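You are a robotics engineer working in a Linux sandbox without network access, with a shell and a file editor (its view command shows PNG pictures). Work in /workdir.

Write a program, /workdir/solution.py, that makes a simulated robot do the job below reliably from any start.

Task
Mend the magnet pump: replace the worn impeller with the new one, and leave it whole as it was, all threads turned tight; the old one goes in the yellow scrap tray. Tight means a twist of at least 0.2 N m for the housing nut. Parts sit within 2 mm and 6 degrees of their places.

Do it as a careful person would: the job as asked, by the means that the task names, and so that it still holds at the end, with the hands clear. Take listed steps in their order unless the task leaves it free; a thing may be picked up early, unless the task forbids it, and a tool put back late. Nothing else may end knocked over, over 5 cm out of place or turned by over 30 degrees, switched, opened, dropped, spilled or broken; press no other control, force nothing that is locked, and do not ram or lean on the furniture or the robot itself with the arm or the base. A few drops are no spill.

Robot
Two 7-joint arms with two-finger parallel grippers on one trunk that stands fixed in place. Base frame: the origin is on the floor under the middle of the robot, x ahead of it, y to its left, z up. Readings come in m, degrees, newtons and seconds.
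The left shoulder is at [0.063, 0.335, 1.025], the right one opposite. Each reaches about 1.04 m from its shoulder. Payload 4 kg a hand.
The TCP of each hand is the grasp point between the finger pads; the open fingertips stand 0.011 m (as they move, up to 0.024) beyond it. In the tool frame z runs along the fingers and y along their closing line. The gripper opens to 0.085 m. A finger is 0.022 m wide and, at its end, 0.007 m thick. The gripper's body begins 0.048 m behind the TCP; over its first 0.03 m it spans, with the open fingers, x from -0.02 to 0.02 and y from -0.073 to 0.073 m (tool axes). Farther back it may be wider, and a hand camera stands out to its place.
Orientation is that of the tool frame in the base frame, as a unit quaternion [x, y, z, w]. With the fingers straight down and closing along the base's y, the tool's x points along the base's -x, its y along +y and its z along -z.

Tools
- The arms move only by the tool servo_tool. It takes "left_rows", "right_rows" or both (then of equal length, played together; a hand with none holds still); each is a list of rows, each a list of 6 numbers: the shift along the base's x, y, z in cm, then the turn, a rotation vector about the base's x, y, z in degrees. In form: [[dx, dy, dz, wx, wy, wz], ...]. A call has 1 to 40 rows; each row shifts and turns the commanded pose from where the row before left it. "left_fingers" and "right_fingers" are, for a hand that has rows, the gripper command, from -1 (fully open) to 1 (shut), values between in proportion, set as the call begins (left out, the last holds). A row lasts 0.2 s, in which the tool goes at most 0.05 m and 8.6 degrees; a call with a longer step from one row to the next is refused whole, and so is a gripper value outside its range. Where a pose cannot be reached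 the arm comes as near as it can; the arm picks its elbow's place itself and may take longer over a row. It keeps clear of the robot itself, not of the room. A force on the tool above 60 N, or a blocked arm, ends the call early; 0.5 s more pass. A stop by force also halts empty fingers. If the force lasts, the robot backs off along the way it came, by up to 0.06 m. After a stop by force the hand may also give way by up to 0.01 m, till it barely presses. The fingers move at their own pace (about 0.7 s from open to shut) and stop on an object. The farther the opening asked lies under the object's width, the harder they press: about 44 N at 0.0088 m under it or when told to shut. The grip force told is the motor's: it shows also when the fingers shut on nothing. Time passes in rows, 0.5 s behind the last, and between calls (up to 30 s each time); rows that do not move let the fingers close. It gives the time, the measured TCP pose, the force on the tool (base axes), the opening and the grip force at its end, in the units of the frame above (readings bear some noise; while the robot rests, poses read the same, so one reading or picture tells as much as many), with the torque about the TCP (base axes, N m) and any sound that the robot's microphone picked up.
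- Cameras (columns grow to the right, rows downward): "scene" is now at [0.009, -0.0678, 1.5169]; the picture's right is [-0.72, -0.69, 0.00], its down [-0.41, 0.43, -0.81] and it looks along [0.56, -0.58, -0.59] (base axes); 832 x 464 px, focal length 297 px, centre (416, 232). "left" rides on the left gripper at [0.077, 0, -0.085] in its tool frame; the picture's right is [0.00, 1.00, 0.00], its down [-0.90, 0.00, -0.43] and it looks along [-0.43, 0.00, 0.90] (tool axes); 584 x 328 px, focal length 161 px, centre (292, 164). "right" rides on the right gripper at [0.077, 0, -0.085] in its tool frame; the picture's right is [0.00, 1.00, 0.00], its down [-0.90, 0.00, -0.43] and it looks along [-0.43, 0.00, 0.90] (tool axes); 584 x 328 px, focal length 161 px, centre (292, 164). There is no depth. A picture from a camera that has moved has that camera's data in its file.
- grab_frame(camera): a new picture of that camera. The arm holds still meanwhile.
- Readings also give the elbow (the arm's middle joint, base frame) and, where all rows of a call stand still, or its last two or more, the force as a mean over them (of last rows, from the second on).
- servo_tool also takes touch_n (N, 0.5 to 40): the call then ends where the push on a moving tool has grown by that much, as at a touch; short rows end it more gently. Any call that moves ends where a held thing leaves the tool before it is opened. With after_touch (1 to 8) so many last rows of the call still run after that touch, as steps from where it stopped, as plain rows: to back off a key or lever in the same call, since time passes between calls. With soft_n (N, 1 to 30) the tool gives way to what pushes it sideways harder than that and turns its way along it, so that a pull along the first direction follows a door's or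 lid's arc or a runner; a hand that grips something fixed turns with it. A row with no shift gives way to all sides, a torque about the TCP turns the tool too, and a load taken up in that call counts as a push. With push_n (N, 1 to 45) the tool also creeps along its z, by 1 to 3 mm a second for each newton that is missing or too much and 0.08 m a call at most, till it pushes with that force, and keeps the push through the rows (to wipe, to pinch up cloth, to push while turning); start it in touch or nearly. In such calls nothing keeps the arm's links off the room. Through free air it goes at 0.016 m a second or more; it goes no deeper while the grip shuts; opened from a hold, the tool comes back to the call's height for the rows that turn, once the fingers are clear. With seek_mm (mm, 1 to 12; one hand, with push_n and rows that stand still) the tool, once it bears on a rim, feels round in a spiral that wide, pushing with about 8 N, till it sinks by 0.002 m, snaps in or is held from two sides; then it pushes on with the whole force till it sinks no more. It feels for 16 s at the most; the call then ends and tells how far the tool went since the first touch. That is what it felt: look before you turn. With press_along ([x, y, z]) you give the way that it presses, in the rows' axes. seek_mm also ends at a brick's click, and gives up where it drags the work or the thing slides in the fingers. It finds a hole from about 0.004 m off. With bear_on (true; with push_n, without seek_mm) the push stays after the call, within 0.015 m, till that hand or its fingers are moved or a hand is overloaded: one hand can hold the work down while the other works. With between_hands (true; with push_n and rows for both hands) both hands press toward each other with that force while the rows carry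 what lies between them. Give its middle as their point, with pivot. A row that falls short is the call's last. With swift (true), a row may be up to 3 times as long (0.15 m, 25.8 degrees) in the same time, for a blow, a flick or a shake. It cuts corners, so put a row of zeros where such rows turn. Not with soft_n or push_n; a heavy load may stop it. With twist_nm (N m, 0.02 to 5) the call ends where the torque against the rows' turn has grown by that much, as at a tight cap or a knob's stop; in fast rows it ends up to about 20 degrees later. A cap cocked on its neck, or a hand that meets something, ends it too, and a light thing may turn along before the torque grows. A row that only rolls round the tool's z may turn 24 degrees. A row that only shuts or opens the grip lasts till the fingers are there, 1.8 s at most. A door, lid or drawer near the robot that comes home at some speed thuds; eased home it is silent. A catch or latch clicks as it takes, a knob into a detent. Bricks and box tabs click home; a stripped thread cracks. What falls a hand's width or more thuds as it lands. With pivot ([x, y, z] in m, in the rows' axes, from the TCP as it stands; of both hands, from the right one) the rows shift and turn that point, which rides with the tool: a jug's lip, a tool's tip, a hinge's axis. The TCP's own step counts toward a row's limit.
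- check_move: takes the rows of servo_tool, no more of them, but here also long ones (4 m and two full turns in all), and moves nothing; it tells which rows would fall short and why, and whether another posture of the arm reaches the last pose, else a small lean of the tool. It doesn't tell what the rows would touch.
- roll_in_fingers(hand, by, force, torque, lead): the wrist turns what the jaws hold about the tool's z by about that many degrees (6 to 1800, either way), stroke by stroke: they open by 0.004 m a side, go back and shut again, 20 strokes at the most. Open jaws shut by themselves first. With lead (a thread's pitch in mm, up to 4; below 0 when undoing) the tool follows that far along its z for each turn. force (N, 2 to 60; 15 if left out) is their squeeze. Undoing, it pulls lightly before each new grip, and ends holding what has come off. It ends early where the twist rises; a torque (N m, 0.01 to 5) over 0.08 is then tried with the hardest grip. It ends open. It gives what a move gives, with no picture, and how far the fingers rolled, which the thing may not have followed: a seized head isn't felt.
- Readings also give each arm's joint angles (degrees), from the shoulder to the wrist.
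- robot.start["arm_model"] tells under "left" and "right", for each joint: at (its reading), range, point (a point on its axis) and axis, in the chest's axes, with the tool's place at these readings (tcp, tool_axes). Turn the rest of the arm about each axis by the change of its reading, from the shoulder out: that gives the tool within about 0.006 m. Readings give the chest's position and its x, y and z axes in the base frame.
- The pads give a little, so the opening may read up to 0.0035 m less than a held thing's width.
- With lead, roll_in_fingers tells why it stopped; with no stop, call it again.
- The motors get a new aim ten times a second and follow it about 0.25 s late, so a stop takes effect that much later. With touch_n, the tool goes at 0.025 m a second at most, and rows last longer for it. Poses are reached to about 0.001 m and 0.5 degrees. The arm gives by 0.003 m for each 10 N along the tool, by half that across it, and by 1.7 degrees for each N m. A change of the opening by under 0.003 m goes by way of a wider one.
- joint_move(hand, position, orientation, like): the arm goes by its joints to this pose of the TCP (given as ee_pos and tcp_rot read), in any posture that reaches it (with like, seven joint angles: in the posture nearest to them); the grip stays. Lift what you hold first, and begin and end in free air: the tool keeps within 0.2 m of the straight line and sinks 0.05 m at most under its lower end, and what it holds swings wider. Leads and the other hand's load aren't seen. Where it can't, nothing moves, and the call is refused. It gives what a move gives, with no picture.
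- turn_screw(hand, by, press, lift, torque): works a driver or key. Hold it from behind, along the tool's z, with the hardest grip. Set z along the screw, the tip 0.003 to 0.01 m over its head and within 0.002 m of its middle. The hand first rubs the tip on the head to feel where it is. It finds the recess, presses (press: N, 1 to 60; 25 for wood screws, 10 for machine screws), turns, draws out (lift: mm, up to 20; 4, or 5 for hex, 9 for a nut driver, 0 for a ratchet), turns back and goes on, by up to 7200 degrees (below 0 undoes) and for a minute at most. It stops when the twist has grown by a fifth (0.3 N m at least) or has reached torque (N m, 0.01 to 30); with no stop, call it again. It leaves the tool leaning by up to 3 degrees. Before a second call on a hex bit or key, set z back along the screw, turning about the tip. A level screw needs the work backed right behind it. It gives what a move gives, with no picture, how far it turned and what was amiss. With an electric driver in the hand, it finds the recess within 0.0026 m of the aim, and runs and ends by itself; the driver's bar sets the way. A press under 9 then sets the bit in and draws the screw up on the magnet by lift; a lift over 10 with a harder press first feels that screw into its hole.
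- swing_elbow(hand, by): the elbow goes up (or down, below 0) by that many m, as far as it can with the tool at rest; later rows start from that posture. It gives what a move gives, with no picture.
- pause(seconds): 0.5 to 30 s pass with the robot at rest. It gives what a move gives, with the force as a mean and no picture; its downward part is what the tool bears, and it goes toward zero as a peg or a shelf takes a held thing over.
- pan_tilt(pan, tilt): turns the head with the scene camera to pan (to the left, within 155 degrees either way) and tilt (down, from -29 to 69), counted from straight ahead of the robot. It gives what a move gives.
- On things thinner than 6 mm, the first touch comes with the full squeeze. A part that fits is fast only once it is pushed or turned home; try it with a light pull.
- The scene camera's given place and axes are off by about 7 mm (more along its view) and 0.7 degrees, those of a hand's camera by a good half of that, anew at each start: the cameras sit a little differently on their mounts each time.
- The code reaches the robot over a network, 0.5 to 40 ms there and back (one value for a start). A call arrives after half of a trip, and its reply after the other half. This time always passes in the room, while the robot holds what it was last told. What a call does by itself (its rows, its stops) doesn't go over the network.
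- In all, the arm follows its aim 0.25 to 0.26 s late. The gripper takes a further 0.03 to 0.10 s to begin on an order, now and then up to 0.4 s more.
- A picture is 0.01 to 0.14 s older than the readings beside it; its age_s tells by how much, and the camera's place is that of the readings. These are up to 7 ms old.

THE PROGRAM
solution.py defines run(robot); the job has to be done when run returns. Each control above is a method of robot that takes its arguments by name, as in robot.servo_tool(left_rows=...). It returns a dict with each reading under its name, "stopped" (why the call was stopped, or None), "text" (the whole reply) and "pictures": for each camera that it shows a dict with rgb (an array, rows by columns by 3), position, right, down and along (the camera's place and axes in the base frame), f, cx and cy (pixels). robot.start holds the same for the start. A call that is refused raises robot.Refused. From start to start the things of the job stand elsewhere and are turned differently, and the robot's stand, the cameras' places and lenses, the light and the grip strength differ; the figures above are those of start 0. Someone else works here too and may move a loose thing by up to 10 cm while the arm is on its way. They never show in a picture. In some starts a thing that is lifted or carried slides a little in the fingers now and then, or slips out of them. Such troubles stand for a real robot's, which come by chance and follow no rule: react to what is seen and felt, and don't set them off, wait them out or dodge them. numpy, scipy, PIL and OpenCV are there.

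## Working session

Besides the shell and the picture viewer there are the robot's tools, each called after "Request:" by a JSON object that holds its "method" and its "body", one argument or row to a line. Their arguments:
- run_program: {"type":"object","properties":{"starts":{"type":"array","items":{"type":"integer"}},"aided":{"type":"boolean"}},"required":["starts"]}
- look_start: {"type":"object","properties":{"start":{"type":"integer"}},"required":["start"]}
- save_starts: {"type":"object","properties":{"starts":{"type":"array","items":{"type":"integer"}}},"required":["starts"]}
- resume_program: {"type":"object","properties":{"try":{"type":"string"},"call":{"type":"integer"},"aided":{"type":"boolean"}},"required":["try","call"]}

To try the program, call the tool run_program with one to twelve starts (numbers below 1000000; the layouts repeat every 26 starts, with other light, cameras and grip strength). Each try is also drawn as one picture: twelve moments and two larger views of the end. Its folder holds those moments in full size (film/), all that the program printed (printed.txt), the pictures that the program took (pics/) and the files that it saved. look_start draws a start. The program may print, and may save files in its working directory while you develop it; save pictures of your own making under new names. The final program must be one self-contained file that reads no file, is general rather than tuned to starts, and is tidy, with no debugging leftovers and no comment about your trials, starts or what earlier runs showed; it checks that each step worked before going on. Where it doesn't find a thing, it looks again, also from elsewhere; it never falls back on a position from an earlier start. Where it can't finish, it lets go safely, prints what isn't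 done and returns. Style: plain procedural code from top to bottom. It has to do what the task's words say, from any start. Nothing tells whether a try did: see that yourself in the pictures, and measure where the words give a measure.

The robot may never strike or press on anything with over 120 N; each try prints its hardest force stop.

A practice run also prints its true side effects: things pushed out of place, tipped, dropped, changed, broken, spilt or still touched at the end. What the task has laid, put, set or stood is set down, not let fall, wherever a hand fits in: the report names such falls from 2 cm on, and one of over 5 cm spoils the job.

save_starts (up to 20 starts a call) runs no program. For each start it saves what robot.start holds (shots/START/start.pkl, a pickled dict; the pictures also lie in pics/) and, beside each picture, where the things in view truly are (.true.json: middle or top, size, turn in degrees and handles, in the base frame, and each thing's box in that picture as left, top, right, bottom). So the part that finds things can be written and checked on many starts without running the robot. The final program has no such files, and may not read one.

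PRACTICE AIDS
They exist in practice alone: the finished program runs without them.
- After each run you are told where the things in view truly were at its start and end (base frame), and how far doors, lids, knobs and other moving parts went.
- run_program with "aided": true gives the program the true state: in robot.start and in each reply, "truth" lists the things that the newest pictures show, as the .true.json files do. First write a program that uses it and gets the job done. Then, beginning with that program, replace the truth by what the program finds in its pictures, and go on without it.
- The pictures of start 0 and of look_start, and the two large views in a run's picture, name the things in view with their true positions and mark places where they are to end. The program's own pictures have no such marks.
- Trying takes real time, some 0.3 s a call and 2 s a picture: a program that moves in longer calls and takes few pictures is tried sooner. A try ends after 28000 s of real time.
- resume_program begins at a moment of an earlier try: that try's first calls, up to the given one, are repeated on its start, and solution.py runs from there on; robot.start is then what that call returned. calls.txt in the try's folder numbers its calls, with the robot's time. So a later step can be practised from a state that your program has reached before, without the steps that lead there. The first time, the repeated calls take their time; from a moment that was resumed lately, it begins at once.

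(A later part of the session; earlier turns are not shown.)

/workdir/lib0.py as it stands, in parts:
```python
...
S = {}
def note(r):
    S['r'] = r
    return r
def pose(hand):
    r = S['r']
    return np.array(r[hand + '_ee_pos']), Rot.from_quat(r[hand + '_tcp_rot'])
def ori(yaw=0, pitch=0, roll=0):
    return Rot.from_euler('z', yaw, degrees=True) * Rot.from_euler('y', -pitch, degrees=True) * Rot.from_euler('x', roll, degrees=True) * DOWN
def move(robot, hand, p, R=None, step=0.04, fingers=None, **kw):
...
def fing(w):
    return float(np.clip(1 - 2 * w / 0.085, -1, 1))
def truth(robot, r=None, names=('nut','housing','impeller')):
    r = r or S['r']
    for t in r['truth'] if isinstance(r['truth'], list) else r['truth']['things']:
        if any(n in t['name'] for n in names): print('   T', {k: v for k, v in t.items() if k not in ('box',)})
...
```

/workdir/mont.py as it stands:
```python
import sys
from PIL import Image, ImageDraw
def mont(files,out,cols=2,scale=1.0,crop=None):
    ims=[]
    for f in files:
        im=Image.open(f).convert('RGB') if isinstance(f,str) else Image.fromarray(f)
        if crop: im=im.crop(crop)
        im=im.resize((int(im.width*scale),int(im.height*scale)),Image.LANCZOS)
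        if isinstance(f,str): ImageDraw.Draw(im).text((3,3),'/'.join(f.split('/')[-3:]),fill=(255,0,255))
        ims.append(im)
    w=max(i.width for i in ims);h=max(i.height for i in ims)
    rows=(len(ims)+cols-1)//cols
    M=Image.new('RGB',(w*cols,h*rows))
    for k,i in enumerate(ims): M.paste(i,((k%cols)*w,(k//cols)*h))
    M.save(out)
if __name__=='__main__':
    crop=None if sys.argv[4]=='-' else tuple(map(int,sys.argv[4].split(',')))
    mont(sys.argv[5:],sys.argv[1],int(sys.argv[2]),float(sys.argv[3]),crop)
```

```bash
cd /workdir; cat > kin.py <<'E'
import numpy as np, pickle
from scipy.spatial.transform import Rotation as Rot
from scipy.optimize import least_squares
from lib0 import ori
def fk(m,q):
    R=np.eye(3);t=np.zeros(3);pts=[]
    for a,p,ax,qi in zip(m['at'],m['point'],m['axis'],q):
        p=np.array(p);ax=np.array(ax)/np.linalg.norm(ax)
        pts.append(R@p+t+[0,0,1.0248])
        Q=Rot.from_rotvec(ax*np.radians(qi-a)).as_matrix()
        t=R@(p-Q@p)+t;R=R@Q
    return R@np.array(m['tcp'])+t+[0,0,1.0248],R@np.array(m['tool_axes']).T,np.array(pts)
def ik(m,p,R,like,w=1e-4):
    lo,hi=np.array(m['range']).T
    def res(q):
        a,B,_=fk(m,q)
        return np.r_[(a-p)*1000,Rot.from_matrix(B@R.as_matrix().T).as_rotvec(degrees=True)*5,(q-like)*w*100]
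    s=least_squares(res,np.clip(like,lo+1,hi-1),bounds=(lo,hi))
    return s.x,np.linalg.norm(s.fun[:6])
if __name__=='__main__':
    np.set_printoptions(precision=3,suppress=True,linewidth=200)
    for s in range(26):
        st=pickle.load(open(f'shots/{s}/start.pkl','rb')); print(s,st['right_joint angles'],st['right_elbow'],st['left_joint angles'],st['left_elbow'])
    m=st['arm_model']['right']
    for p in ([.76,-.16,.834],[.76,-.16,.87],[.76,-.16,.89],[.71,-.16,.9],[.71,-.16,.95],[.693,-.113,.87],[.714,0,.76],[.714,0,.86],[.776,-.13,.76],[.826,-.206,.76],[.86,-.292,.76],[.53,-.32,.76],[.6,-.53,.76]):
        q,e=ik(m,np.array(p),ori(180),np.array([10,50,0,60,0,70,0.]))
        print(p,q.round(0),round(e,1),fk(m,q)[2][3])
E
python3 kin.py
```

```text
0 [119.8, -37.3, 77.0, 90.2, 36.6, 97.6, 139.6] [0.1934, -0.5432, 1.3645] [30.5, 39.6, -7.2, 44.1, 4.6, 96.5, 144.5] [0.2934, 0.2016, 1.3486]
1 [30.1, 24.9, 61.4, 90.0, -22.2, 78.3, -146.3] [0.2217, -0.2461, 1.4069] [21.2, 23.4, -18.2, 76.1, 7.2, 81.7, 141.0] [0.2162, 0.2752, 1.4127]
2 [117.6, -37.4, 76.7, 92.6, 36.5, 95.8, 140.1] [0.1829, -0.5455, 1.3577] [16.0, 21.4, -21.6, 79.7, 7.8, 80.3, 142.5] [0.207, 0.2951, 1.4166]
3 [-50.7, 31.2, -87.1, 86.1, 31.2, 91.8, 145.2] [0.1847, -0.503, 1.387] [13.9, 35.8, -30.2, 57.6, 17.1, 90.4, 140.9] [0.2962, 0.2777, 1.3701]
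4 [-48.8, 27.7, -82.3, 82.3, 27.5, 93.2, 149.2] [0.1766, -0.4778, 1.4008] [15.9, 25.0, -25.6, 81.2, 10.8, 76.3, 138.1] [0.2275, 0.2891, 1.4059]
5 [29.9, 25.7, 52.9, 85.3, -20.6, 79.2, -155.9] [0.2255, -0.2392, 1.404] [15.6, 36.5, -28.9, 56.0, 16.7, 91.0, 140.7] [0.301, 0.2667, 1.3632]
6 [-49.8, 37.4, -90.5, 92.2, 37.4, 88.5, 138.0] [0.2157, -0.5276, 1.3618] [39.8, 19.8, -7.1, 83.8, 2.5, 76.5, 132.9] [0.1726, 0.241, 1.4202]
7 [-9.0, 27.6, 35.0, 76.9, -15.7, 80.3, -136.4] [0.255, -0.3676, 1.395] [31.8, 41.4, -7.9, 40.3, 5.3, 98.5, 143.1] [0.2964, 0.1883, 1.34]
8 [-52.4, 34.9, -91.1, 90.0, 34.9, 90.6, 141.4] [0.1948, -0.5243, 1.3719] [25.0, 19.7, -25.6, 85.9, 8.6, 76.4, 128.7] [0.1885, 0.2766, 1.4233]
9 [24.7, 27.8, 61.6, 77.9, -24.2, 88.2, -145.3] [0.2475, -0.2539, 1.3947] [21.0, 23.5, -19.6, 71.2, 7.7, 86.5, 140.4] [0.2167, 0.2761, 1.4113]
10 [120.4, -40.7, 77.2, 95.9, 39.6, 93.7, 136.0] [0.2039, -0.556, 1.3462] [22.9, 23.2, -16.2, 73.4, 6.3, 84.2, 141.5] [0.211, 0.2712, 1.4087]
11 [33.5, 21.5, 71.4, 80.8, -20.4, 91.9, -144.0] [0.1976, -0.2517, 1.413] [36.2, 43.2, 3.2, 32.5, -2.3, 104.3, 145.6] [0.2976, 0.1647, 1.3329]
12 [49.2, 20.5, 86.9, 88.3, -20.5, 90.4, -142.6] [0.1706, -0.2239, 1.4165] [50.2, 26.7, 0.4, 80.8, -0.2, 72.4, 130.2] [0.1836, 0.1881, 1.4015]
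13 [-45.2, 31.4, -82.8, 85.0, 31.2, 90.5, 143.8] [0.2041, -0.4879, 1.3874] [20.5, 35.6, -20.1, 47.1, 11.7, 98.8, 144.8] [0.2915, 0.252, 1.3677]
14 [-52.0, 38.0, -92.5, 93.3, 38.0, 88.9, 137.9] [0.2067, -0.5392, 1.3599] [21.4, 23.7, -20.0, 67.1, 7.9, 90.4, 140.2] [0.2166, 0.2748, 1.4099]
15 [41.1, 27.2, 83.4, 94.6, -27.2, 82.9, -134.9] [0.2168, -0.2064, 1.3964] [25.9, 38.3, -14.8, 48.5, 9.1, 94.0, 143.0] [0.2943, 0.2202, 1.3529]
16 [36.7, 16.9, 61.1, 95.6, -15.2, 76.5, -153.1] [0.1675, -0.2612, 1.4265] [41.8, 14.9, -0.2, 74.9, 0.1, 90.2, 138.0] [0.1433, 0.2594, 1.4296]
17 [27.5, 26.4, 59.6, 88.8, -23.1, 78.0, -145.7] [0.2353, -0.2475, 1.3961] [24.5, 37.5, -16.2, 46.3, 9.8, 97.1, 143.8] [0.2934, 0.2285, 1.3614]
18 [120.1, -40.5, 77.3, 96.1, 39.5, 93.4, 136.2] [0.2035, -0.5581, 1.3487] [18.6, 21.6, -20.5, 69.4, 7.4, 90.3, 142.2] [0.2061, 0.2865, 1.4192]
19 [43.9, 23.0, 79.7, 88.4, -22.7, 87.4, -144.0] [0.1871, -0.2201, 1.4112] [32.3, 43.0, -10.4, 40.7, 7.1, 96.6, 140.9] [0.3039, 0.1796, 1.3321]
20 [31.0, 19.2, 66.0, 82.4, -17.5, 89.5, -146.0] [0.1896, -0.2636, 1.4207] [49.8, 22.2, 3.4, 76.3, -1.3, 81.6, 133.5] [0.1645, 0.2107, 1.4115]
21 [36.6, 25.5, 74.2, 85.6, -24.5, 87.2, -142.7] [0.2143, -0.2285, 1.4026] [24.4, 19.8, -25.8, 87.8, 8.8, 74.4, 128.8] [0.1915, 0.2773, 1.4219]
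22 [35.6, 25.1, 72.8, 86.0, -23.9, 86.3, -142.9] [0.2167, -0.2314, 1.4039] [22.3, 35.2, -15.5, 45.3, 9.0, 100.4, 146.5] [0.2832, 0.2449, 1.3694]
23 [31.6, 14.1, 61.0, 84.5, -12.3, 88.5, -151.0] [0.158, -0.2819, 1.4277] [21.1, 23.3, -19.7, 69.3, 7.7, 88.6, 140.6] [0.2127, 0.275, 1.4112]
24 [24.8, 27.6, 65.1, 81.2, -24.9, 86.7, -140.9] [0.2464, -0.2538, 1.3955] [23.2, 36.5, -16.5, 46.7, 9.8, 97.9, 144.7] [0.29, 0.2377, 1.3642]
25 [-48.1, 35.9, -88.4, 90.2, 35.9, 88.8, 139.3] [0.2126, -0.5157, 1.3711] [12.2, 24.6, -30.1, 80.9, 12.3, 77.7, 137.4] [0.2298, 0.3044, 1.4093]
[0.76, -0.16, 0.834] [ 14.  75.   2.  14.  -2.  92. -13.] 0.0 [ 0.456 -0.239  1.135]
[0.76, -0.16, 0.87] [ 14.  77.  16.   2. -16. 101. -13.] 1.2 [ 0.459 -0.237  1.119]
[0.76, -0.16, 0.89] [ 15.  75.  64.   2. -63. 103. -13.] 4.1 [ 0.457 -0.234  1.128]
[0.71, -0.16, 0.9] [ 15.  59.   2.  38.  -2.  84. -14.] 0.0 [ 0.408 -0.241  1.244]
[0.71, -0.16, 0.95] [ 15.  58.   2.  29.  -2.  92. -14.] 0.0 [ 0.407 -0.243  1.246]
[0.693, -0.113, 0.87] [ 20.  59.   2.  42.  -2.  79. -18.] 0.0 [ 0.402 -0.214  1.241]
[0.714, 0, 0.76] [ 27.  84.   2.   7.  -2.  90. -27.] 0.0 [ 0.436 -0.147  1.072]
[0.714, 0, 0.86] [ 29.  78.  90.   2. -90. 101. -27.] 7.8 [ 0.428 -0.143  1.108]
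[0.776, -0.13, 0.76] [ 17.  85.  83.   2. -83.  93. -15.] 6.4 [ 0.464 -0.216  1.052]
[0.826, -0.206, 0.76] [  11.   86.  122.    2. -122.   91.  -10.] 28.4 [ 0.475 -0.262  1.047]
[0.86, -0.292, 0.76] [   5.   87.  127.    2. -127.   88.   -3.] 45.3 [ 0.48  -0.31   1.045]
[0.53, -0.32, 0.76] [  2.  44.   2. 102.  -2.  35.   1.] 0.0 [ 0.351 -0.325  1.328]
[0.6, -0.53, 0.76] [-20.  53.   0.  77.  -0.  49.  21.] 0.0 [ 0.375 -0.453  1.275]
```

```bash
cd /workdir; python3 - <<'E'
s=open('lib0.py').read()
s=s[:s.index('def truth')]+'''
def truth(robot, r=None, names=('nut','housing','impeller'), near=None):
    r = r or S['r']
    for t in r['truth']:
        if any(n in t['name'] for n in names) and (near is None or np.linalg.norm(np.array(t['centre'][:2]) - near[:2]) < 0.03):
            print('   T', *[v for k, v in t.items() if k not in ('box', 'size')])
def settle(robot, hand, p, R, n=3):
    for i in range(n):
        p0, R0 = pose(hand)
        if np.linalg.norm(p0 - p) < 0.0003 and (R * R0.inv()).magnitude() < np.radians(0.25): break
        move(robot, hand, p, R)
def yaw_now():
    return round(float(np.degrees(np.arctan2(*(-pose('right')[1].as_matrix()[1::-1, 0])))), 1)
def brief(r, hand='right'):
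    print('   | yaw', yaw_now(), '; '.join(l.replace('right_', '') for l in r['text'].split('\\n') if not l.startswith(('left', 'chest', 'head', 'right_elbow', 'right_tcp', 'right joints allow'))))
'''
open('lib0.py','w').write(s)
E
cat lib0.py > solution.py; cat >> solution.py <<'E'
def run(robot):
    note(robot.start)
    h = 'right'
    brief(note(robot.joint_move(hand=h, position=[0.6, -0.25, 1.0], orientation=list(ori(180).as_quat()), like=[10, 40, 0, 60, 0, 80, -10])))
    move(robot, h, [0.693, -0.207, 0.90], ori(180), fingers=fing(0.04))
    R = ori(250)
    P = np.array([0.693, -0.207, 0.834])
    brief(move(robot, h, [0.693, -0.207, 0.87], R))
    settle(robot, h, [0.693, -0.207, 0.87], R, 5)
    robot.grab_frame(camera=h)
    move(robot, h, P, R, touch_n=5)
    settle(robot, h, P, R, 5)
    robot.grab_frame(camera=h)
    for k in range(4):
        r = note(robot.roll_in_fingers(hand=h, by=-360, force=30, torque=1.0, lead=-1.0)); brief(r)
        r = robot.grab_frame(camera=h); truth(robot, r, ('nut',), P)
    robot.grab_frame(camera='scene')
E
```

```text
(no output)
```

Request:
{"method": "run_program", "body": {
  "starts": [1],
  "aided": true
}}

```text
start 1: the program ran to its end; ended at 185 s after 25 calls; force stops 0; side effects: none; picture: runs/006_start1/film.png
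truly, at the start (base frame, m): new impeller middle [0.63, -0.401, 0.747], turned -27.0 degrees; pump housing middle [0.702, -0.16, 0.813], turned -90.0 degrees; housing nut middle [0.76, -0.16, 0.805], turned -90.0 degrees; housing nut middle [0.693, -0.113, 0.805], turned -90.0 degrees; housing nut middle [0.693, -0.207, 0.805], turned -90.0 degrees; yellow scrap tray top [0.75, -0.35, 0.729], turned -90.0 degrees; crown ring middle [0.575, 0.2, 0.734], turned -90.0 degrees; line feeder middle [0.59, 0.307, 0.759], turned -90.0 degrees; scrap tray middle [0.75, -0.35, 0.74], turned -90.0 degrees; tailing jaw middle [0.67, 0.205, 0.739], turned -90.0 degrees; drive shaft middle [0.59, 0.38, 0.799], turned -90.0 degrees
truly, at the end (base frame, m): new impeller middle [0.63, -0.401, 0.747], turned -27.0 degrees; pump housing middle [0.702, -0.16, 0.813], turned -90.0 degrees; housing nut middle [0.76, -0.16, 0.805], turned -90.0 degrees; housing nut middle [0.693, -0.113, 0.805], turned -90.0 degrees; housing nut middle [0.693, -0.207, 0.809], turned -95.0 degrees; worn impeller middle [0.71, -0.16, 0.779], turned -90.0 degrees; yellow scrap tray top [0.75, -0.35, 0.729], turned -90.0 degrees; scrap tray middle [0.75, -0.35, 0.74], turned -90.0 degrees; leaflet middle [0.997, -0.273, 0.858], turned -75.0 degrees; crown ring middle [0.575, 0.2, 0.734], turned -90.0 degrees; line feeder middle [0.59, 0.307, 0.759], turned -90.0 degrees; tailing jaw middle [0.67, 0.205, 0.739], turned -90.0 degrees; drive shaft middle [0.59, 0.38, 0.799], turned -90.0 degrees; winch drum middle [0.805, 0.195, 0.765], turned -90.0 degrees
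28, -0.2071, 0.8685] rot err [ 0.23 -0.12  0.05] F [0.1, 0.0, 0.1] w 0.0397 stopped None t 14.1
move right [ 0.693 -0.207  0.87 ] -> [0.6926, -0.2073, 0.8711] rot err [ 0.29 -0.22  0.05] F [0.3, -0.4, 0.4] w 0.0397 stopped None t 14.8
move right [ 0.693 -0.207  0.834] -> [0.6942, -0.2075, 0.8323] rot err [-0.1   0.35  0.05] F [0.1, -0.4, 0.0] w 0.0397 stopped None t 16.9
move right [ 0.693 -0.207  0.834] -> [0.6929, -0.2072, 0.8345] rot err [-0.19 -0.13  0.05] F [0.4, 0.8, -0.5] w 0.0397 stopped None t 17.6
move right [ 0.693 -0.207  0.834] -> [0.6928, -0.2072, 0.8342] rot err [-0.19 -0.13  0.05] F [-0.5, 0.4, -0.1] w 0.0397 stopped None t 18.3
move right [ 0.693 -0.207  0.834] -> [0.6926, -0.2061, 0.8338] rot err [ 0.25  0.04 -0.2 ] F [-1.4, 0.3, 0.1] w 0.0397 stopped None t 19.0
move right [ 0.693 -0.207  0.834] -> [0.6934, -0.2079, 0.8344] rot err [ 0.25  0.04 -0.2 ] F [-0.1, 0.1, -0.6] w 0.0397 stopped None t 19.7
move right [ 0.693 -0.207  0.834] -> [0.6924, -0.2064, 0.8342] rot err [-0.29  0.22  0.3 ] F [0.4, 0.4, -0.1] w 0.0397 stopped None t 20.4
   | yaw -110.4 t: 60.9; ee_pos: [0.693, -0.2068, 0.8352]; contact_force: [-0.7, -0.7, -1.2]; mean force: [-0.03, -0.05, -0.16]; ft_torque: [-0.02, 0.02, -0.01]; gripper_width: 0.0372; gripper_force: 0.0; joint angles: [6.7, 57.4, -11.9, 53.8, 11.6, 69.9, 52.4]; fingers rolled: -360.0; strokes: 4
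   T housing nut [0.693, -0.207, 0.806] -93.0 0 [0.792, 0.821]
   | yaw -110.0 t: 101.3; ee_pos: [0.6915, -0.2069, 0.8362]; contact_force: [-0.7, 0.7, 0.3]; mean force: [0.05, 0.04, 0.14]; ft_torque: [0.03, 0.0, 0.0]; gripper_width: 0.0372; gripper_force: 0.1; joint angles: [7.3, 56.8, -11.0, 54.8, 11.4, 69.1, 52.6]; fingers rolled: -360.0; strokes: 4
   T housing nut [0.693, -0.207, 0.807] -95.0 0 [0.793, 0.822]
   | yaw -109.8 t: 142.6; ee_pos: [0.6925, -0.2067, 0.8377]; contact_force: [0.1, 0.0, 1.0]; mean force: [-0.08, 0.05, 0.0]; ft_torque: [0.01, -0.03, 0.01]; gripper_width: 0.0372; gripper_force: 0.1; joint angles: [7.6, 56.1, -10.5, 55.9, 11.5, 67.9, 52.5]; fingers rolled: -360.0; strokes: 4
   T housing nut [0.693, -0.207, 0.808] -95.0 0 [0.794, 0.823]
   | yaw -109.7 t: 184.7; ee_pos: [0.6925, -0.2061, 0.8392]; contact_force: [0.5, 0.1, -0.4]; mean force: [0.27, 0.03, 0.17]; ft_torque: [-0.02, 0.01, -0.01]; gripper_width: 0.0372; gripper_force: 0.0; joint angles: [7.7, 56.0, -10.6, 55.8, 11.7, 68.0, 52.5]; fingers rolled: -360.0; strokes: 4
   T housing nut [0.693, -0.207, 0.809] -95.0 0 [0.795, 0.824]
```

```bash
cd /workdir; ls . runs; head -14 runs/006_start1/printed.txt | cut -c1-260; python3 mont.py pics/a.png 2 1.5 - $(ls runs/006_start1/pics/*right.png | sed -n '2,3p;7p') $(ls runs/006_start1/pics/*scene.png | tail -1)
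```

```text
.:
geo.py
kin.py
lib0.py
mont.py
pics
runs
shots
solution.py
start0
tab.py

runs:
002_start1
004_start1
005_start1
006_start1
   | yaw 179.9 t: 7.7; ee_pos: [0.6, -0.2497, 0.9996]; contact_force: [0.4, -0.8, -0.3]; ft_torque: [0.03, 0.02, 0.03]; gripper_width: 0.0853; gripper_force: 0.2; joint angles: [8.5, 34.5, 0.0, 66.9, 0.2, 78.7, -8.6]
move right [ 0.693 -0.207  0.9  ] -> [0.6919, -0.2073, 0.9015] rot err [ 0.11  0.23 -0.11] F [0.0, 0.1, 0.4] w 0.0397 stopped None t 9.0
move right [ 0.693 -0.207  0.87 ] -> [0.6942, -0.2064, 0.8688] rot err [0.03 0.16 0.37] F [-0.2, -0.2, -0.3] w 0.0397 stopped None t 11.3
   | yaw -109.6 t: 11.3; ee_pos: [0.6942, -0.2064, 0.8688]; contact_force: [-0.2, -0.2, -0.3]; ft_torque: [0.0, -0.02, 0.01]; gripper_width: 0.0397; gripper_force: 0.1; joint angles: [5.7, 56.0, -13.9, 50.7, 11.9, 74.5, 53.6]
move right [ 0.693 -0.207  0.87 ] -> [0.692, -0.2074, 0.8702] rot err [ 0.03  0.16 -0.2 ] F [-0.5, -1.2, -0.6] w 0.0397 stopped None t 12.0
move right [ 0.693 -0.207  0.87 ] -> [0.6936, -0.2067, 0.8704] rot err [ 0.03  0.16 -0.2 ] F [0.5, 0.2, 1.2] w 0.0397 stopped None t 12.7
move right [ 0.693 -0.207  0.87 ] -> [0.6935, -0.2069, 0.87] rot err [-0.15 -0.38  0.3 ] F [0.1, 0.0, -0.4] w 0.0397 stopped None t 13.4
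move right [ 0.693 -0.207  0.87 ] -> [0.6928, -0.2071, 0.8685] rot err [ 0.23 -0.12  0.05] F [0.1, 0.0, 0.1] w 0.0397 stopped None t 14.1
move right [ 0.693 -0.207  0.87 ] -> [0.6926, -0.2073, 0.8711] rot err [ 0.29 -0.22  0.05] F [0.3, -0.4, 0.4] w 0.0397 stopped None t 14.8
move right [ 0.693 -0.207  0.834] -> [0.6942, -0.2075, 0.8323] rot err [-0.1   0.35  0.05] F [0.1, -0.4, 0.0] w 0.0397 stopped None t 16.9
move right [ 0.693 -0.207  0.834] -> [0.6929, -0.2072, 0.8345] rot err [-0.19 -0.13  0.05] F [0.4, 0.8, -0.5] w 0.0397 stopped None t 17.6
move right [ 0.693 -0.207  0.834] -> [0.6928, -0.2072, 0.8342] rot err [-0.19 -0.13  0.05] F [-0.5, 0.4, -0.1] w 0.0397 stopped None t 18.3
move right [ 0.693 -0.207  0.834] -> [0.6926, -0.2061, 0.8338] rot err [ 0.25  0.04 -0.2 ] F [-1.4, 0.3, 0.1] w 0.0397 stopped None t 19.0
move right [ 0.693 -0.207  0.834] -> [0.6934, -0.2079, 0.8344] rot err [ 0.25  0.04 -0.2 ] F [-0.1, 0.1, -0.6] w 0.0397 stopped None t 19.7
```

View /workdir/pics/a.png

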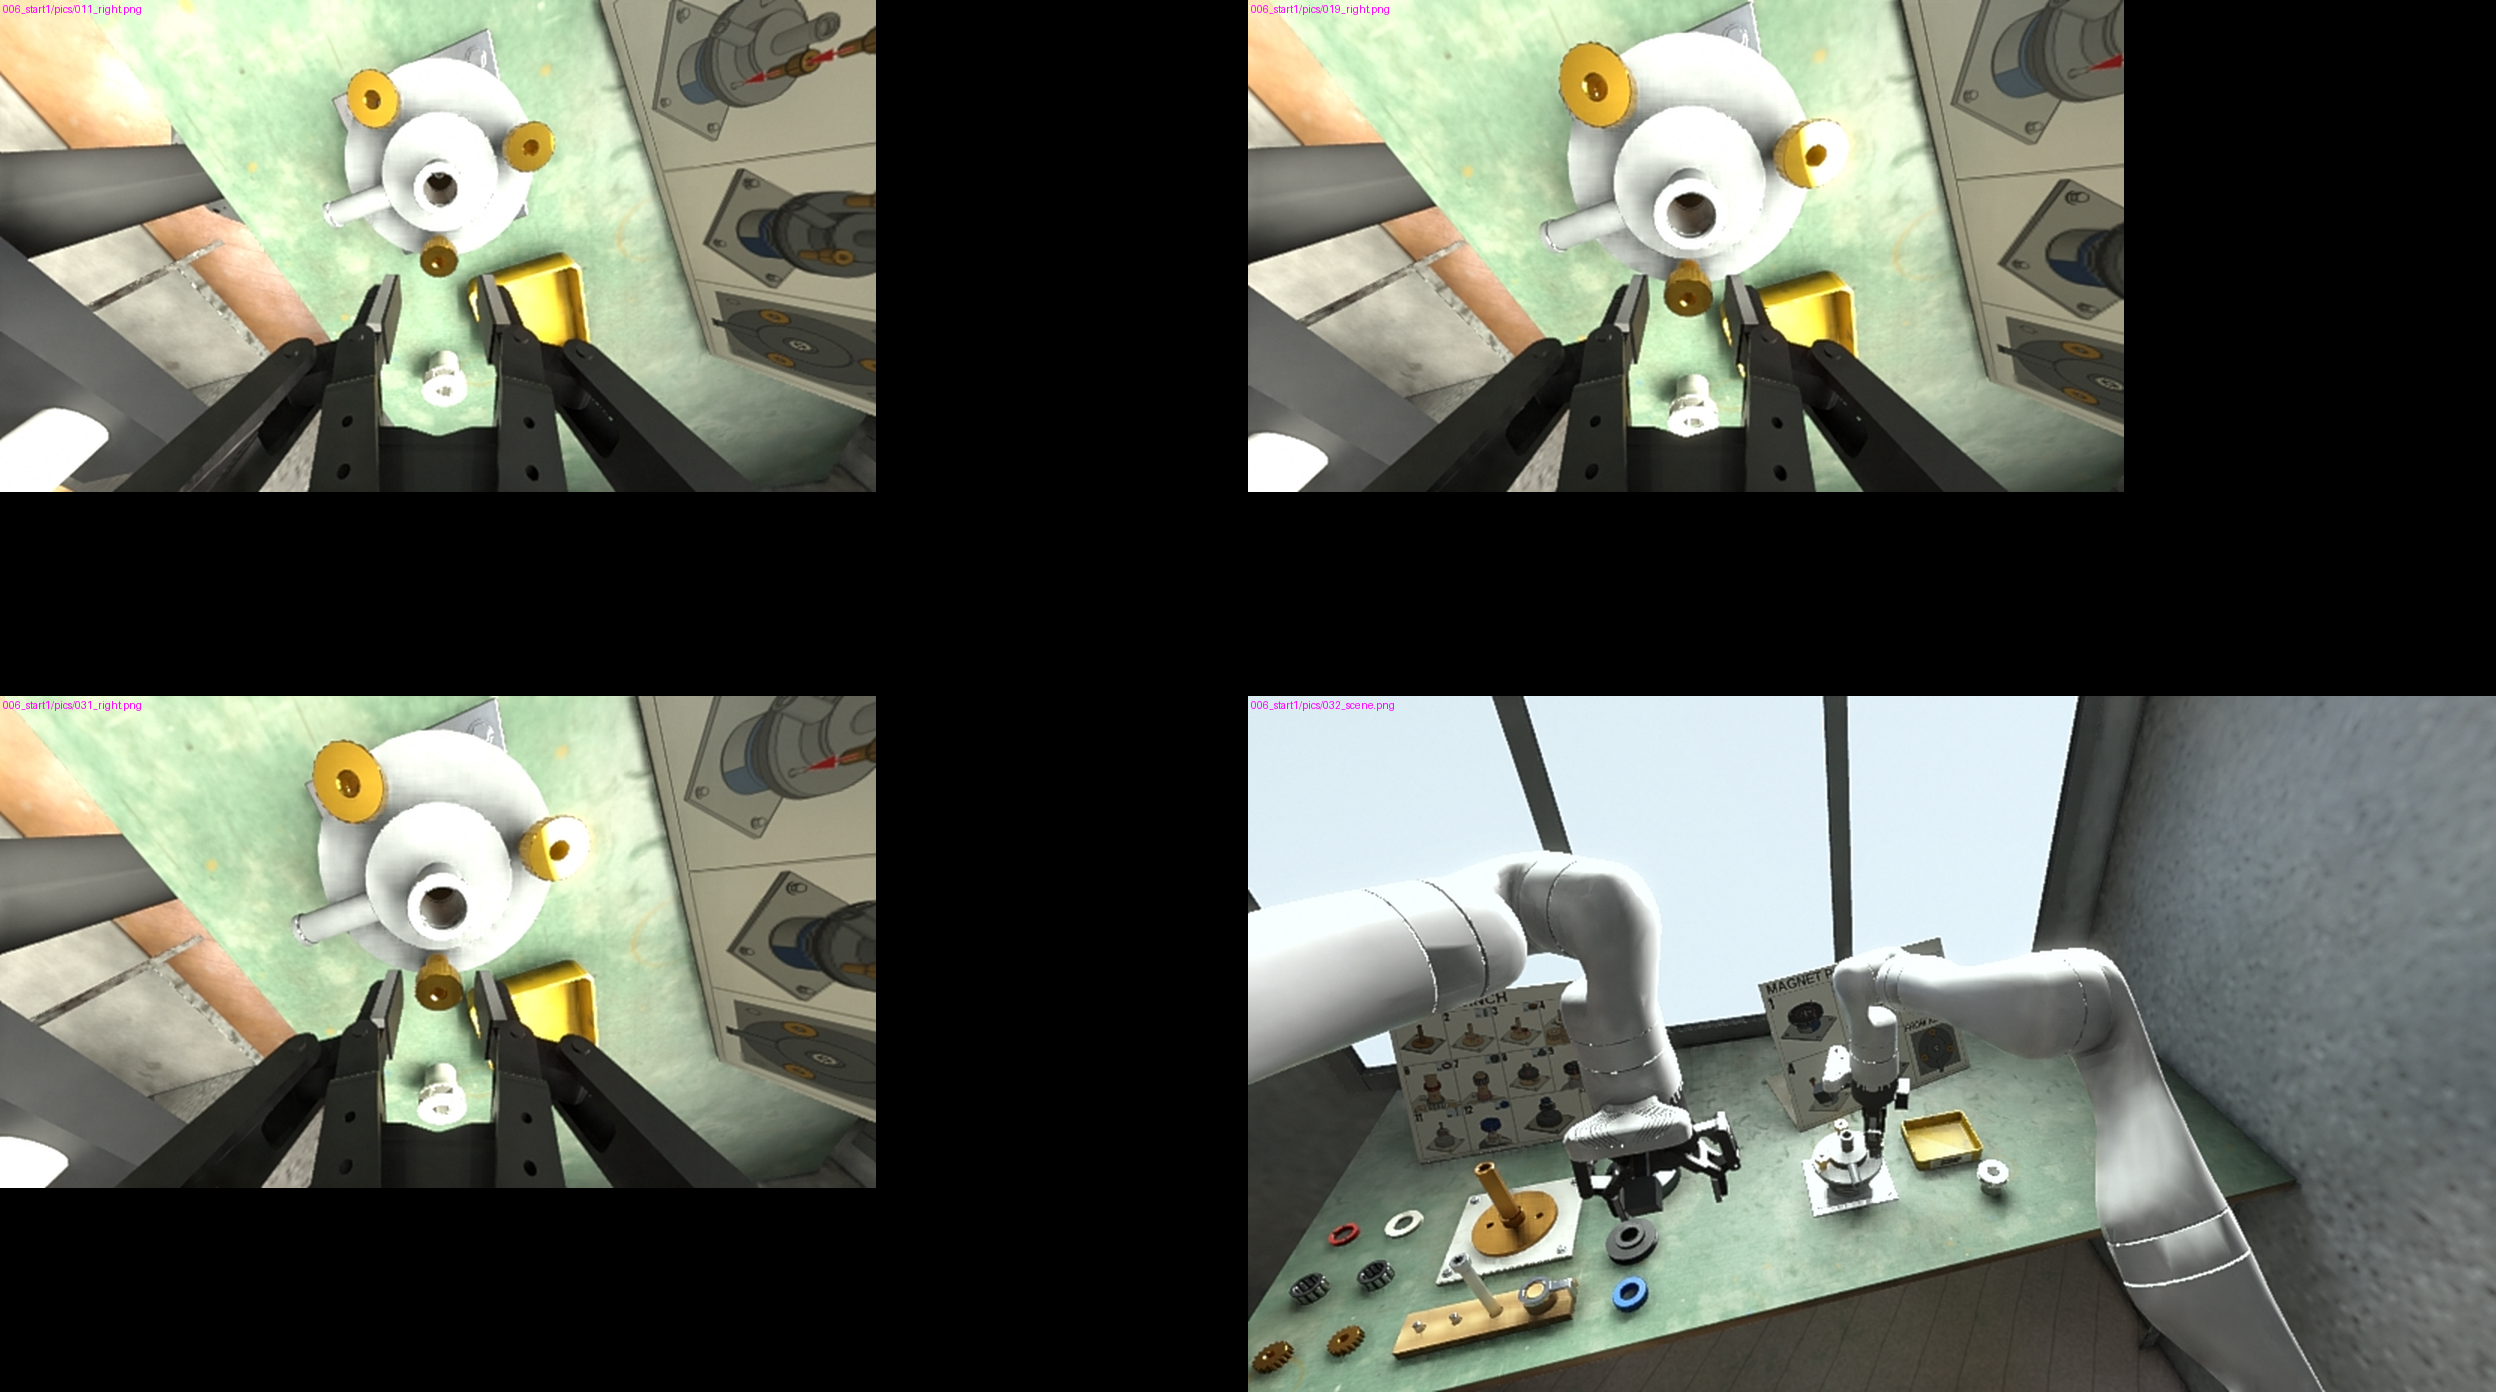

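```bash
cd /workdir; tail -4 runs/006_start1/calls.txt; cat lib0.py > solution.py; cat >> solution.py <<'E'
def run(robot):
    note(robot.start)
    h = 'right'
    P = np.array([0.693, -0.207, 0.834])
    for k in range(12):
        r = note(robot.roll_in_fingers(hand=h, by=-360, force=30, torque=1.0, lead=-1.0)); brief(r)
        truth(robot, r, ('nut',), P)
        if r['right_gripper_width'] < 0.03: break
    r = robot.grab_frame(camera=h); truth(robot, r, ('nut',), P)
    p, R = pose(h)
    for k in range(5):
        p = p + [0, 0, 0.003]
        r = move(robot, h, p, R, touch_n=8)
    r = robot.grab_frame(camera=h); truth(robot, r, ('nut',), P)
E
```

```text
22 142.6 s grab_frame
23 184.7 s roll_in_fingers
24 184.7 s grab_frame
25 184.7 s grab_frame
```

Request:
{"method": "resume_program", "body": {
  "try": "006_start1",
  "call": 23,
  "aided": true
}}

```text
start 1: the program ran to its end; ended at 402 s after 12 calls; force stops 0; side effects: none; picture: runs/007_start1/film.png
truly, at the start (base frame, m): new impeller middle [0.63, -0.401, 0.747], turned -27.0 degrees; pump housing middle [0.702, -0.16, 0.813], turned -90.0 degrees; housing nut middle [0.76, -0.16, 0.805], turned -90.0 degrees; housing nut middle [0.693, -0.113, 0.805], turned -90.0 degrees; housing nut middle [0.693, -0.207, 0.805], turned -90.0 degrees; yellow scrap tray top [0.75, -0.35, 0.729], turned -90.0 degrees; crown ring middle [0.575, 0.2, 0.734], turned -90.0 degrees; line feeder middle [0.59, 0.307, 0.759], turned -90.0 degrees; scrap tray middle [0.75, -0.35, 0.74], turned -90.0 degrees; tailing jaw middle [0.67, 0.205, 0.739], turned -90.0 degrees; drive shaft middle [0.59, 0.38, 0.799], turned -90.0 degrees
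truly, at the end (base frame, m): new impeller middle [0.63, -0.401, 0.747], turned -27.0 degrees; pump housing middle [0.702, -0.16, 0.813], turned -90.0 degrees; housing nut middle [0.76, -0.16, 0.805], turned -90.0 degrees; housing nut middle [0.693, -0.113, 0.805], turned -90.0 degrees; housing nut middle [0.693, -0.207, 0.811], turned 26.0 degrees; worn impeller middle [0.71, -0.16, 0.779], turned -90.0 degrees; yellow scrap tray top [0.75, -0.35, 0.729], turned -90.0 degrees; scrap tray middle [0.75, -0.35, 0.74], turned -90.0 degrees; leaflet middle [0.997, -0.273, 0.858], turned -75.0 degrees; crown ring middle [0.575, 0.2, 0.734], turned -90.0 degrees; line feeder middle [0.59, 0.307, 0.759], turned -90.0 degrees; tailing jaw middle [0.67, 0.205, 0.739], turned -90.0 degrees; drive shaft middle [0.59, 0.38, 0.799], turned -90.0 degrees; winch drum middle [0.805, 0.195, 0.765], turned -90.0 degrees
: [0.09, -0.03, -0.01]; ft_torque: [-0.01, 0.04, -0.03]; gripper_width: 0.0373; gripper_force: 0.1; joint angles: [7.5, 55.8, -10.9, 56.0, 11.8, 67.8, 53.1]; fingers rolled: -360.0; strokes: 4
   T housing nut [0.693, -0.207, 0.81] -94.0 0 [0.796, 0.825]
   | yaw -109.2 t: 266.9; ee_pos: [0.6921, -0.2061, 0.8421]; contact_force: [-0.5, -0.3, -0.3]; mean force: [0.22, 0.11, -0.13]; ft_torque: [-0.01, -0.01, -0.02]; gripper_width: 0.0373; gripper_force: 0.2; joint angles: [7.4, 55.0, -10.7, 57.6, 11.7, 66.2, 52.6]; fingers rolled: -360.0; strokes: 4
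   T housing nut [0.693, -0.207, 0.811] -94.0 0 [0.797, 0.826]
   | yaw -109.6 t: 321.4; ee_pos: [0.692, -0.2063, 0.8444]; contact_force: [0.2, 1.2, 0.2]; mean force: [0.08, -0.11, -0.13]; ft_torque: [0.0, 0.0, -0.01]; gripper_width: 0.0377; gripper_force: 0.0; joint angles: [7.3, 54.6, -10.9, 58.2, 11.9, 65.8, 52.1]; fingers rolled: -360.0; strokes: 6
   T housing nut [0.693, -0.207, 0.811] 28.0 0 [0.797, 0.826]
   | yaw -109.7 t: 365.6; ee_pos: [0.6919, -0.2063, 0.8463]; contact_force: [-0.1, -0.2, 0.5]; mean force: [0.02, -0.15, 0.03]; ft_torque: [0.02, -0.01, 0.03]; gripper_width: 0.0377; gripper_force: 0.1; joint angles: [7.6, 54.4, -10.8, 58.1, 12.2, 66.1, 51.8]; fingers rolled: -360.0; strokes: 4
   T housing nut [0.693, -0.207, 0.811] 28.0 0 [0.797, 0.826]
   | yaw -139.0 t: 398.6; ee_pos: [0.6917, -0.2046, 0.8502]; contact_force: [-0.5, -1.1, 0.7]; mean force: [-0.25, 0.41, 1.67]; ft_torque: [0.02, 0.01, 0.02]; gripper_width: 0.0; gripper_force: 37.4; joint angles: [10.5, 53.7, -4.2, 58.0, 6.5, 66.1, 25.5]; fingers rolled: -132.0; strokes: 3; stopped: the grip shut on nothing
   T housing nut [0.693, -0.207, 0.811] 26.0 0 [0.797, 0.826]
   T housing nut [0.693, -0.207, 0.811] 26.0 0 [0.797, 0.826]
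move right [ 0.6917 -0.2046  0.8532] -> [0.6909, -0.2044, 0.8528] rot err [0. 0. 0.] F [-0.3, -0.1, 0.1] w 0.0 stopped None t 399.3
move right [ 0.6917 -0.2046  0.8562] -> [0.692, -0.2049, 0.8564] rot err [0. 0. 0.] F [-0.4, -0.1, 0.2] w 0.0 stopped None t 400.1
move right [ 0.6917 -0.2046  0.8592] -> [0.6917, -0.205, 0.8589] rot err [0. 0. 0.] F [-0.1, 0.4, -0.5] w 0.0 stopped None t 400.8
move right [ 0.6917 -0.2046  0.8622] -> [0.6918, -0.2038, 0.8627] rot err [0. 0. 0.] F [0.1, -0.5, 0.7] w 0.0 stopped None t 401.5
move right [ 0.6917 -0.2046  0.8652] -> [0.6914, -0.2051, 0.8647] rot err [0. 0. 0.] F [-0.5, -0.2, -0.1] w 0.0 stopped None t 402.2
   T housing nut [0.693, -0.207, 0.811] 26.0 0 [0.797, 0.826]
```

```bash
cd /workdir; cat >> lib0.py <<'E'
def line(tag, r, hand='right'):
    print(tag, 't', r['t'], 'p', r[hand + '_ee_pos'], 'yaw', yaw_now(), 'F', r.get(hand + '_mean force', r[hand + '_contact_force']), 'M', r[hand + '_ft_torque'], 'w', r[hand + '_gripper_width'], r[hand + '_gripper_force'], 'j7', r[hand + '_joint angles'][6], r['stopped'] or '', *[l for l in r['text'].split('\n') if 'sound' in l or 'heard' in l or 'reach' in l])
def rollrows(deg, per=24):
    n = int(np.ceil(abs(deg) / per))
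    z = pose('right')[1].as_matrix()[:, 2]
    return [[0, 0, 0] + list(-z * deg / n)] * n
Z = [[0] * 6]
E
cat lib0.py > solution.py; cat >> solution.py <<'E'
def run(robot):
    note(robot.start)
    h = 'right'
    note(robot.joint_move(hand=h, position=[0.693, -0.207, 0.95], orientation=list(ori(180).as_quat()), like=[10, 40, 0, 60, 0, 80, -10]))
    for d in (0.01, 0.02, 0.05, 0.1, 0.3):
        out = []
        for k in range(6):
            p0 = pose(h)[0]
            r = note(robot.servo_tool(right_rows=[[d, 0, 0, 0, 0, 0]]))
            out.append(np.round((pose(h)[0] - p0) * 1000 - [d * 10, 0, 0], 1).tolist())
        print(d, out)
    P = np.array([0.693, -0.207, 0.831])
    move(robot, h, [0.693, -0.207, 0.87], ori(45), fingers=fing(0.035))
    move(robot, h, P, ori(45), touch_n=5)
    settle(robot, h, P, ori(45), 2)
    for k in range(9):
        line('undo', note(robot.servo_tool(right_rows=Z * 2 + rollrows(288), right_fingers=1)))
        truth(robot, None, ('nut',), P)
        if k >= 6:
            line('pull', note(robot.servo_tool(right_rows=[[0, 0, 0.2, 0, 0, 0]] + Z * 2)))
            truth(robot, None, ('nut',), P)
            line('back', note(robot.servo_tool(right_rows=[[0, 0, -0.2, 0, 0, 0]] + Z * 2)))
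        line('open', note(robot.servo_tool(right_rows=Z * 2 + rollrows(-288), right_fingers=fing(0.035))))
        if k < 6: move(robot, h, P + [0, 0, 0.0008 * (k + 1)], ori(45))
    robot.grab_frame(camera=h)
E
```

```text
(no output)
```

Request:
{"method": "run_program", "body": {
  "starts": [1],
  "aided": true
}}

```text
start 1: the program ran to its end; ended at 152 s after 66 calls; force stops 0; side effects: none; picture: runs/008_start1/film.png
truly, at the start (base frame, m): new impeller middle [0.63, -0.401, 0.747], turned -27.0 degrees; pump housing middle [0.702, -0.16, 0.813], turned -90.0 degrees; housing nut middle [0.76, -0.16, 0.805], turned -90.0 degrees; housing nut middle [0.693, -0.113, 0.805], turned -90.0 degrees; housing nut middle [0.693, -0.207, 0.805], turned -90.0 degrees; yellow scrap tray top [0.75, -0.35, 0.729], turned -90.0 degrees; crown ring middle [0.575, 0.2, 0.734], turned -90.0 degrees; line feeder middle [0.59, 0.307, 0.759], turned -90.0 degrees; scrap tray middle [0.75, -0.35, 0.74], turned -90.0 degrees; tailing jaw middle [0.67, 0.205, 0.739], turned -90.0 degrees; drive shaft middle [0.59, 0.38, 0.799], turned -90.0 degrees
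truly, at the end (base frame, m): new impeller middle [0.63, -0.401, 0.747], turned -27.0 degrees; pump housing middle [0.702, -0.16, 0.813], turned -90.0 degrees; housing nut middle [0.76, -0.16, 0.805], turned -90.0 degrees; housing nut middle [0.693, -0.113, 0.805], turned -90.0 degrees; housing nut middle [0.693, -0.207, 0.811], turned -18.0 degrees; yellow scrap tray top [0.75, -0.35, 0.729], turned -90.0 degrees; scrap tray middle [0.75, -0.35, 0.74], turned -90.0 degrees; leaflet middle [0.997, -0.273, 0.858], turned -75.0 degrees; crown ring middle [0.575, 0.2, 0.734], turned -90.0 degrees; line feeder middle [0.59, 0.307, 0.759], turned -90.0 degrees; tailing jaw middle [0.67, 0.205, 0.739], turned -90.0 degrees; drive shaft middle [0.59, 0.38, 0.799], turned -90.0 degrees; winch drum middle [0.805, 0.195, 0.765], turned -90.0 degrees
.693, -0.207, 0.809] -88.0 0 [0.795, 0.824]
open t 99.2 p [0.6937, -0.208, 0.8332] yaw 45.5 F [0.7, -1.0, -0.1] M [0.0, 0.04, -0.02] w 0.035 0.2 j7 -121.0 
move right [ 0.693 -0.207  0.835] -> [0.6923, -0.2068, 0.8358] rot err [-0.11 -0.04 -0.08] F [-1.4, 0.2, -0.2] w 0.035 stopped None t 99.9
undo t 105.6 p [0.6924, -0.2069, 0.8367] yaw -27.0 F [0.0, 0.0, 3.1] M [0.0, -0.02, 0.04] w 0.0242 46.0 j7 119.8 
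   T housing nut [0.693, -0.207, 0.81] -160.0 0 [0.796, 0.825]
open t 111.1 p [0.6924, -0.2064, 0.8362] yaw 44.8 F [0.1, -0.6, -1.1] M [0.0, 0.02, 0.0] w 0.0352 0.0 j7 -119.7 
move right [ 0.693  -0.207   0.8358] -> [0.6929, -0.2069, 0.8347] rot err [0.02 0.26 0.18] F [1.0, -0.8, 0.3] w 0.0352 stopped None t 111.8
undo t 117.5 p [0.6931, -0.2071, 0.8354] yaw -26.7 F [-0.3, 0.0, -0.3] M [-0.02, 0.01, 0.02] w 0.0247 45.7 j7 120.6 
   T housing nut [0.693, -0.207, 0.811] 128.0 0 [0.797, 0.826]
pull t 118.7 p [0.6931, -0.2071, 0.8354] yaw -26.8 F [0.81, 0.3, -4.32] M [0.03, 0.01, 0.03] w 0.0247 45.9 j7 120.4 
   T housing nut [0.693, -0.207, 0.811] 128.0 0 [0.797, 0.826]
back t 119.8 p [0.6931, -0.2071, 0.8354] yaw -26.8 F [-0.63, -0.38, 0.22] M [0.0, 0.06, 0.0] w 0.0247 45.7 j7 120.4 
open t 125.3 p [0.6924, -0.2076, 0.8352] yaw 44.9 F [0.2, 0.0, 0.8] M [0.02, -0.03, 0.0] w 0.0356 0.1 j7 -119.6 
undo t 131.0 p [0.6928, -0.2071, 0.8354] yaw -26.8 F [-0.9, 0.3, 1.0] M [0.05, 0.05, -0.02] w 0.0248 45.6 j7 120.4 
   T housing nut [0.693, -0.207, 0.812] 56.0 0 [0.797, 0.826]
pull t 132.1 p [0.693, -0.2073, 0.8374] yaw -27.0 F [0.01, 0.27, -0.85] M [-0.01, -0.02, 0.0] w 0.0248 46.0 j7 120.2 
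   T housing nut [0.693, -0.208, 0.814] 55.0 1 [0.799, 0.828]
back t 133.2 p [0.6925, -0.2071, 0.8355] yaw -27.0 F [0.23, -0.04, -0.55] M [0.02, 0.0, -0.02] w 0.0248 45.9 j7 120.1 
open t 138.8 p [0.693, -0.2064, 0.8352] yaw 45.0 F [-1.3, 0.1, -0.2] M [0.03, -0.02, -0.02] w 0.0351 0.2 j7 -119.7 
undo t 144.6 p [0.6929, -0.207, 0.8359] yaw -26.8 F [0.3, -0.2, -0.5] M [-0.01, 0.02, -0.03] w 0.0246 45.2 j7 120.1 
   T housing nut [0.693, -0.207, 0.812] -18.0 0 [0.797, 0.826]
pull t 145.7 p [0.6928, -0.207, 0.8377] yaw -26.9 F [-0.56, -0.06, -0.59] M [0.0, 0.0, 0.01] w 0.0246 45.5 j7 120.0 
   T housing nut [0.693, -0.207, 0.813] -18.0 0 [0.799, 0.828]
back t 146.8 p [0.6928, -0.207, 0.836] yaw -26.9 F [-0.12, -0.2, 0.31] M [0.0, 0.03, 0.02] w 0.0246 46.1 j7 119.9 
open t 152.3 p [0.6927, -0.2062, 0.8358] yaw 44.8 F [-0.1, -0.2, -0.2] M [-0.06, 0.0, -0.01] w 0.0353 0.0 j7 -120.2
```

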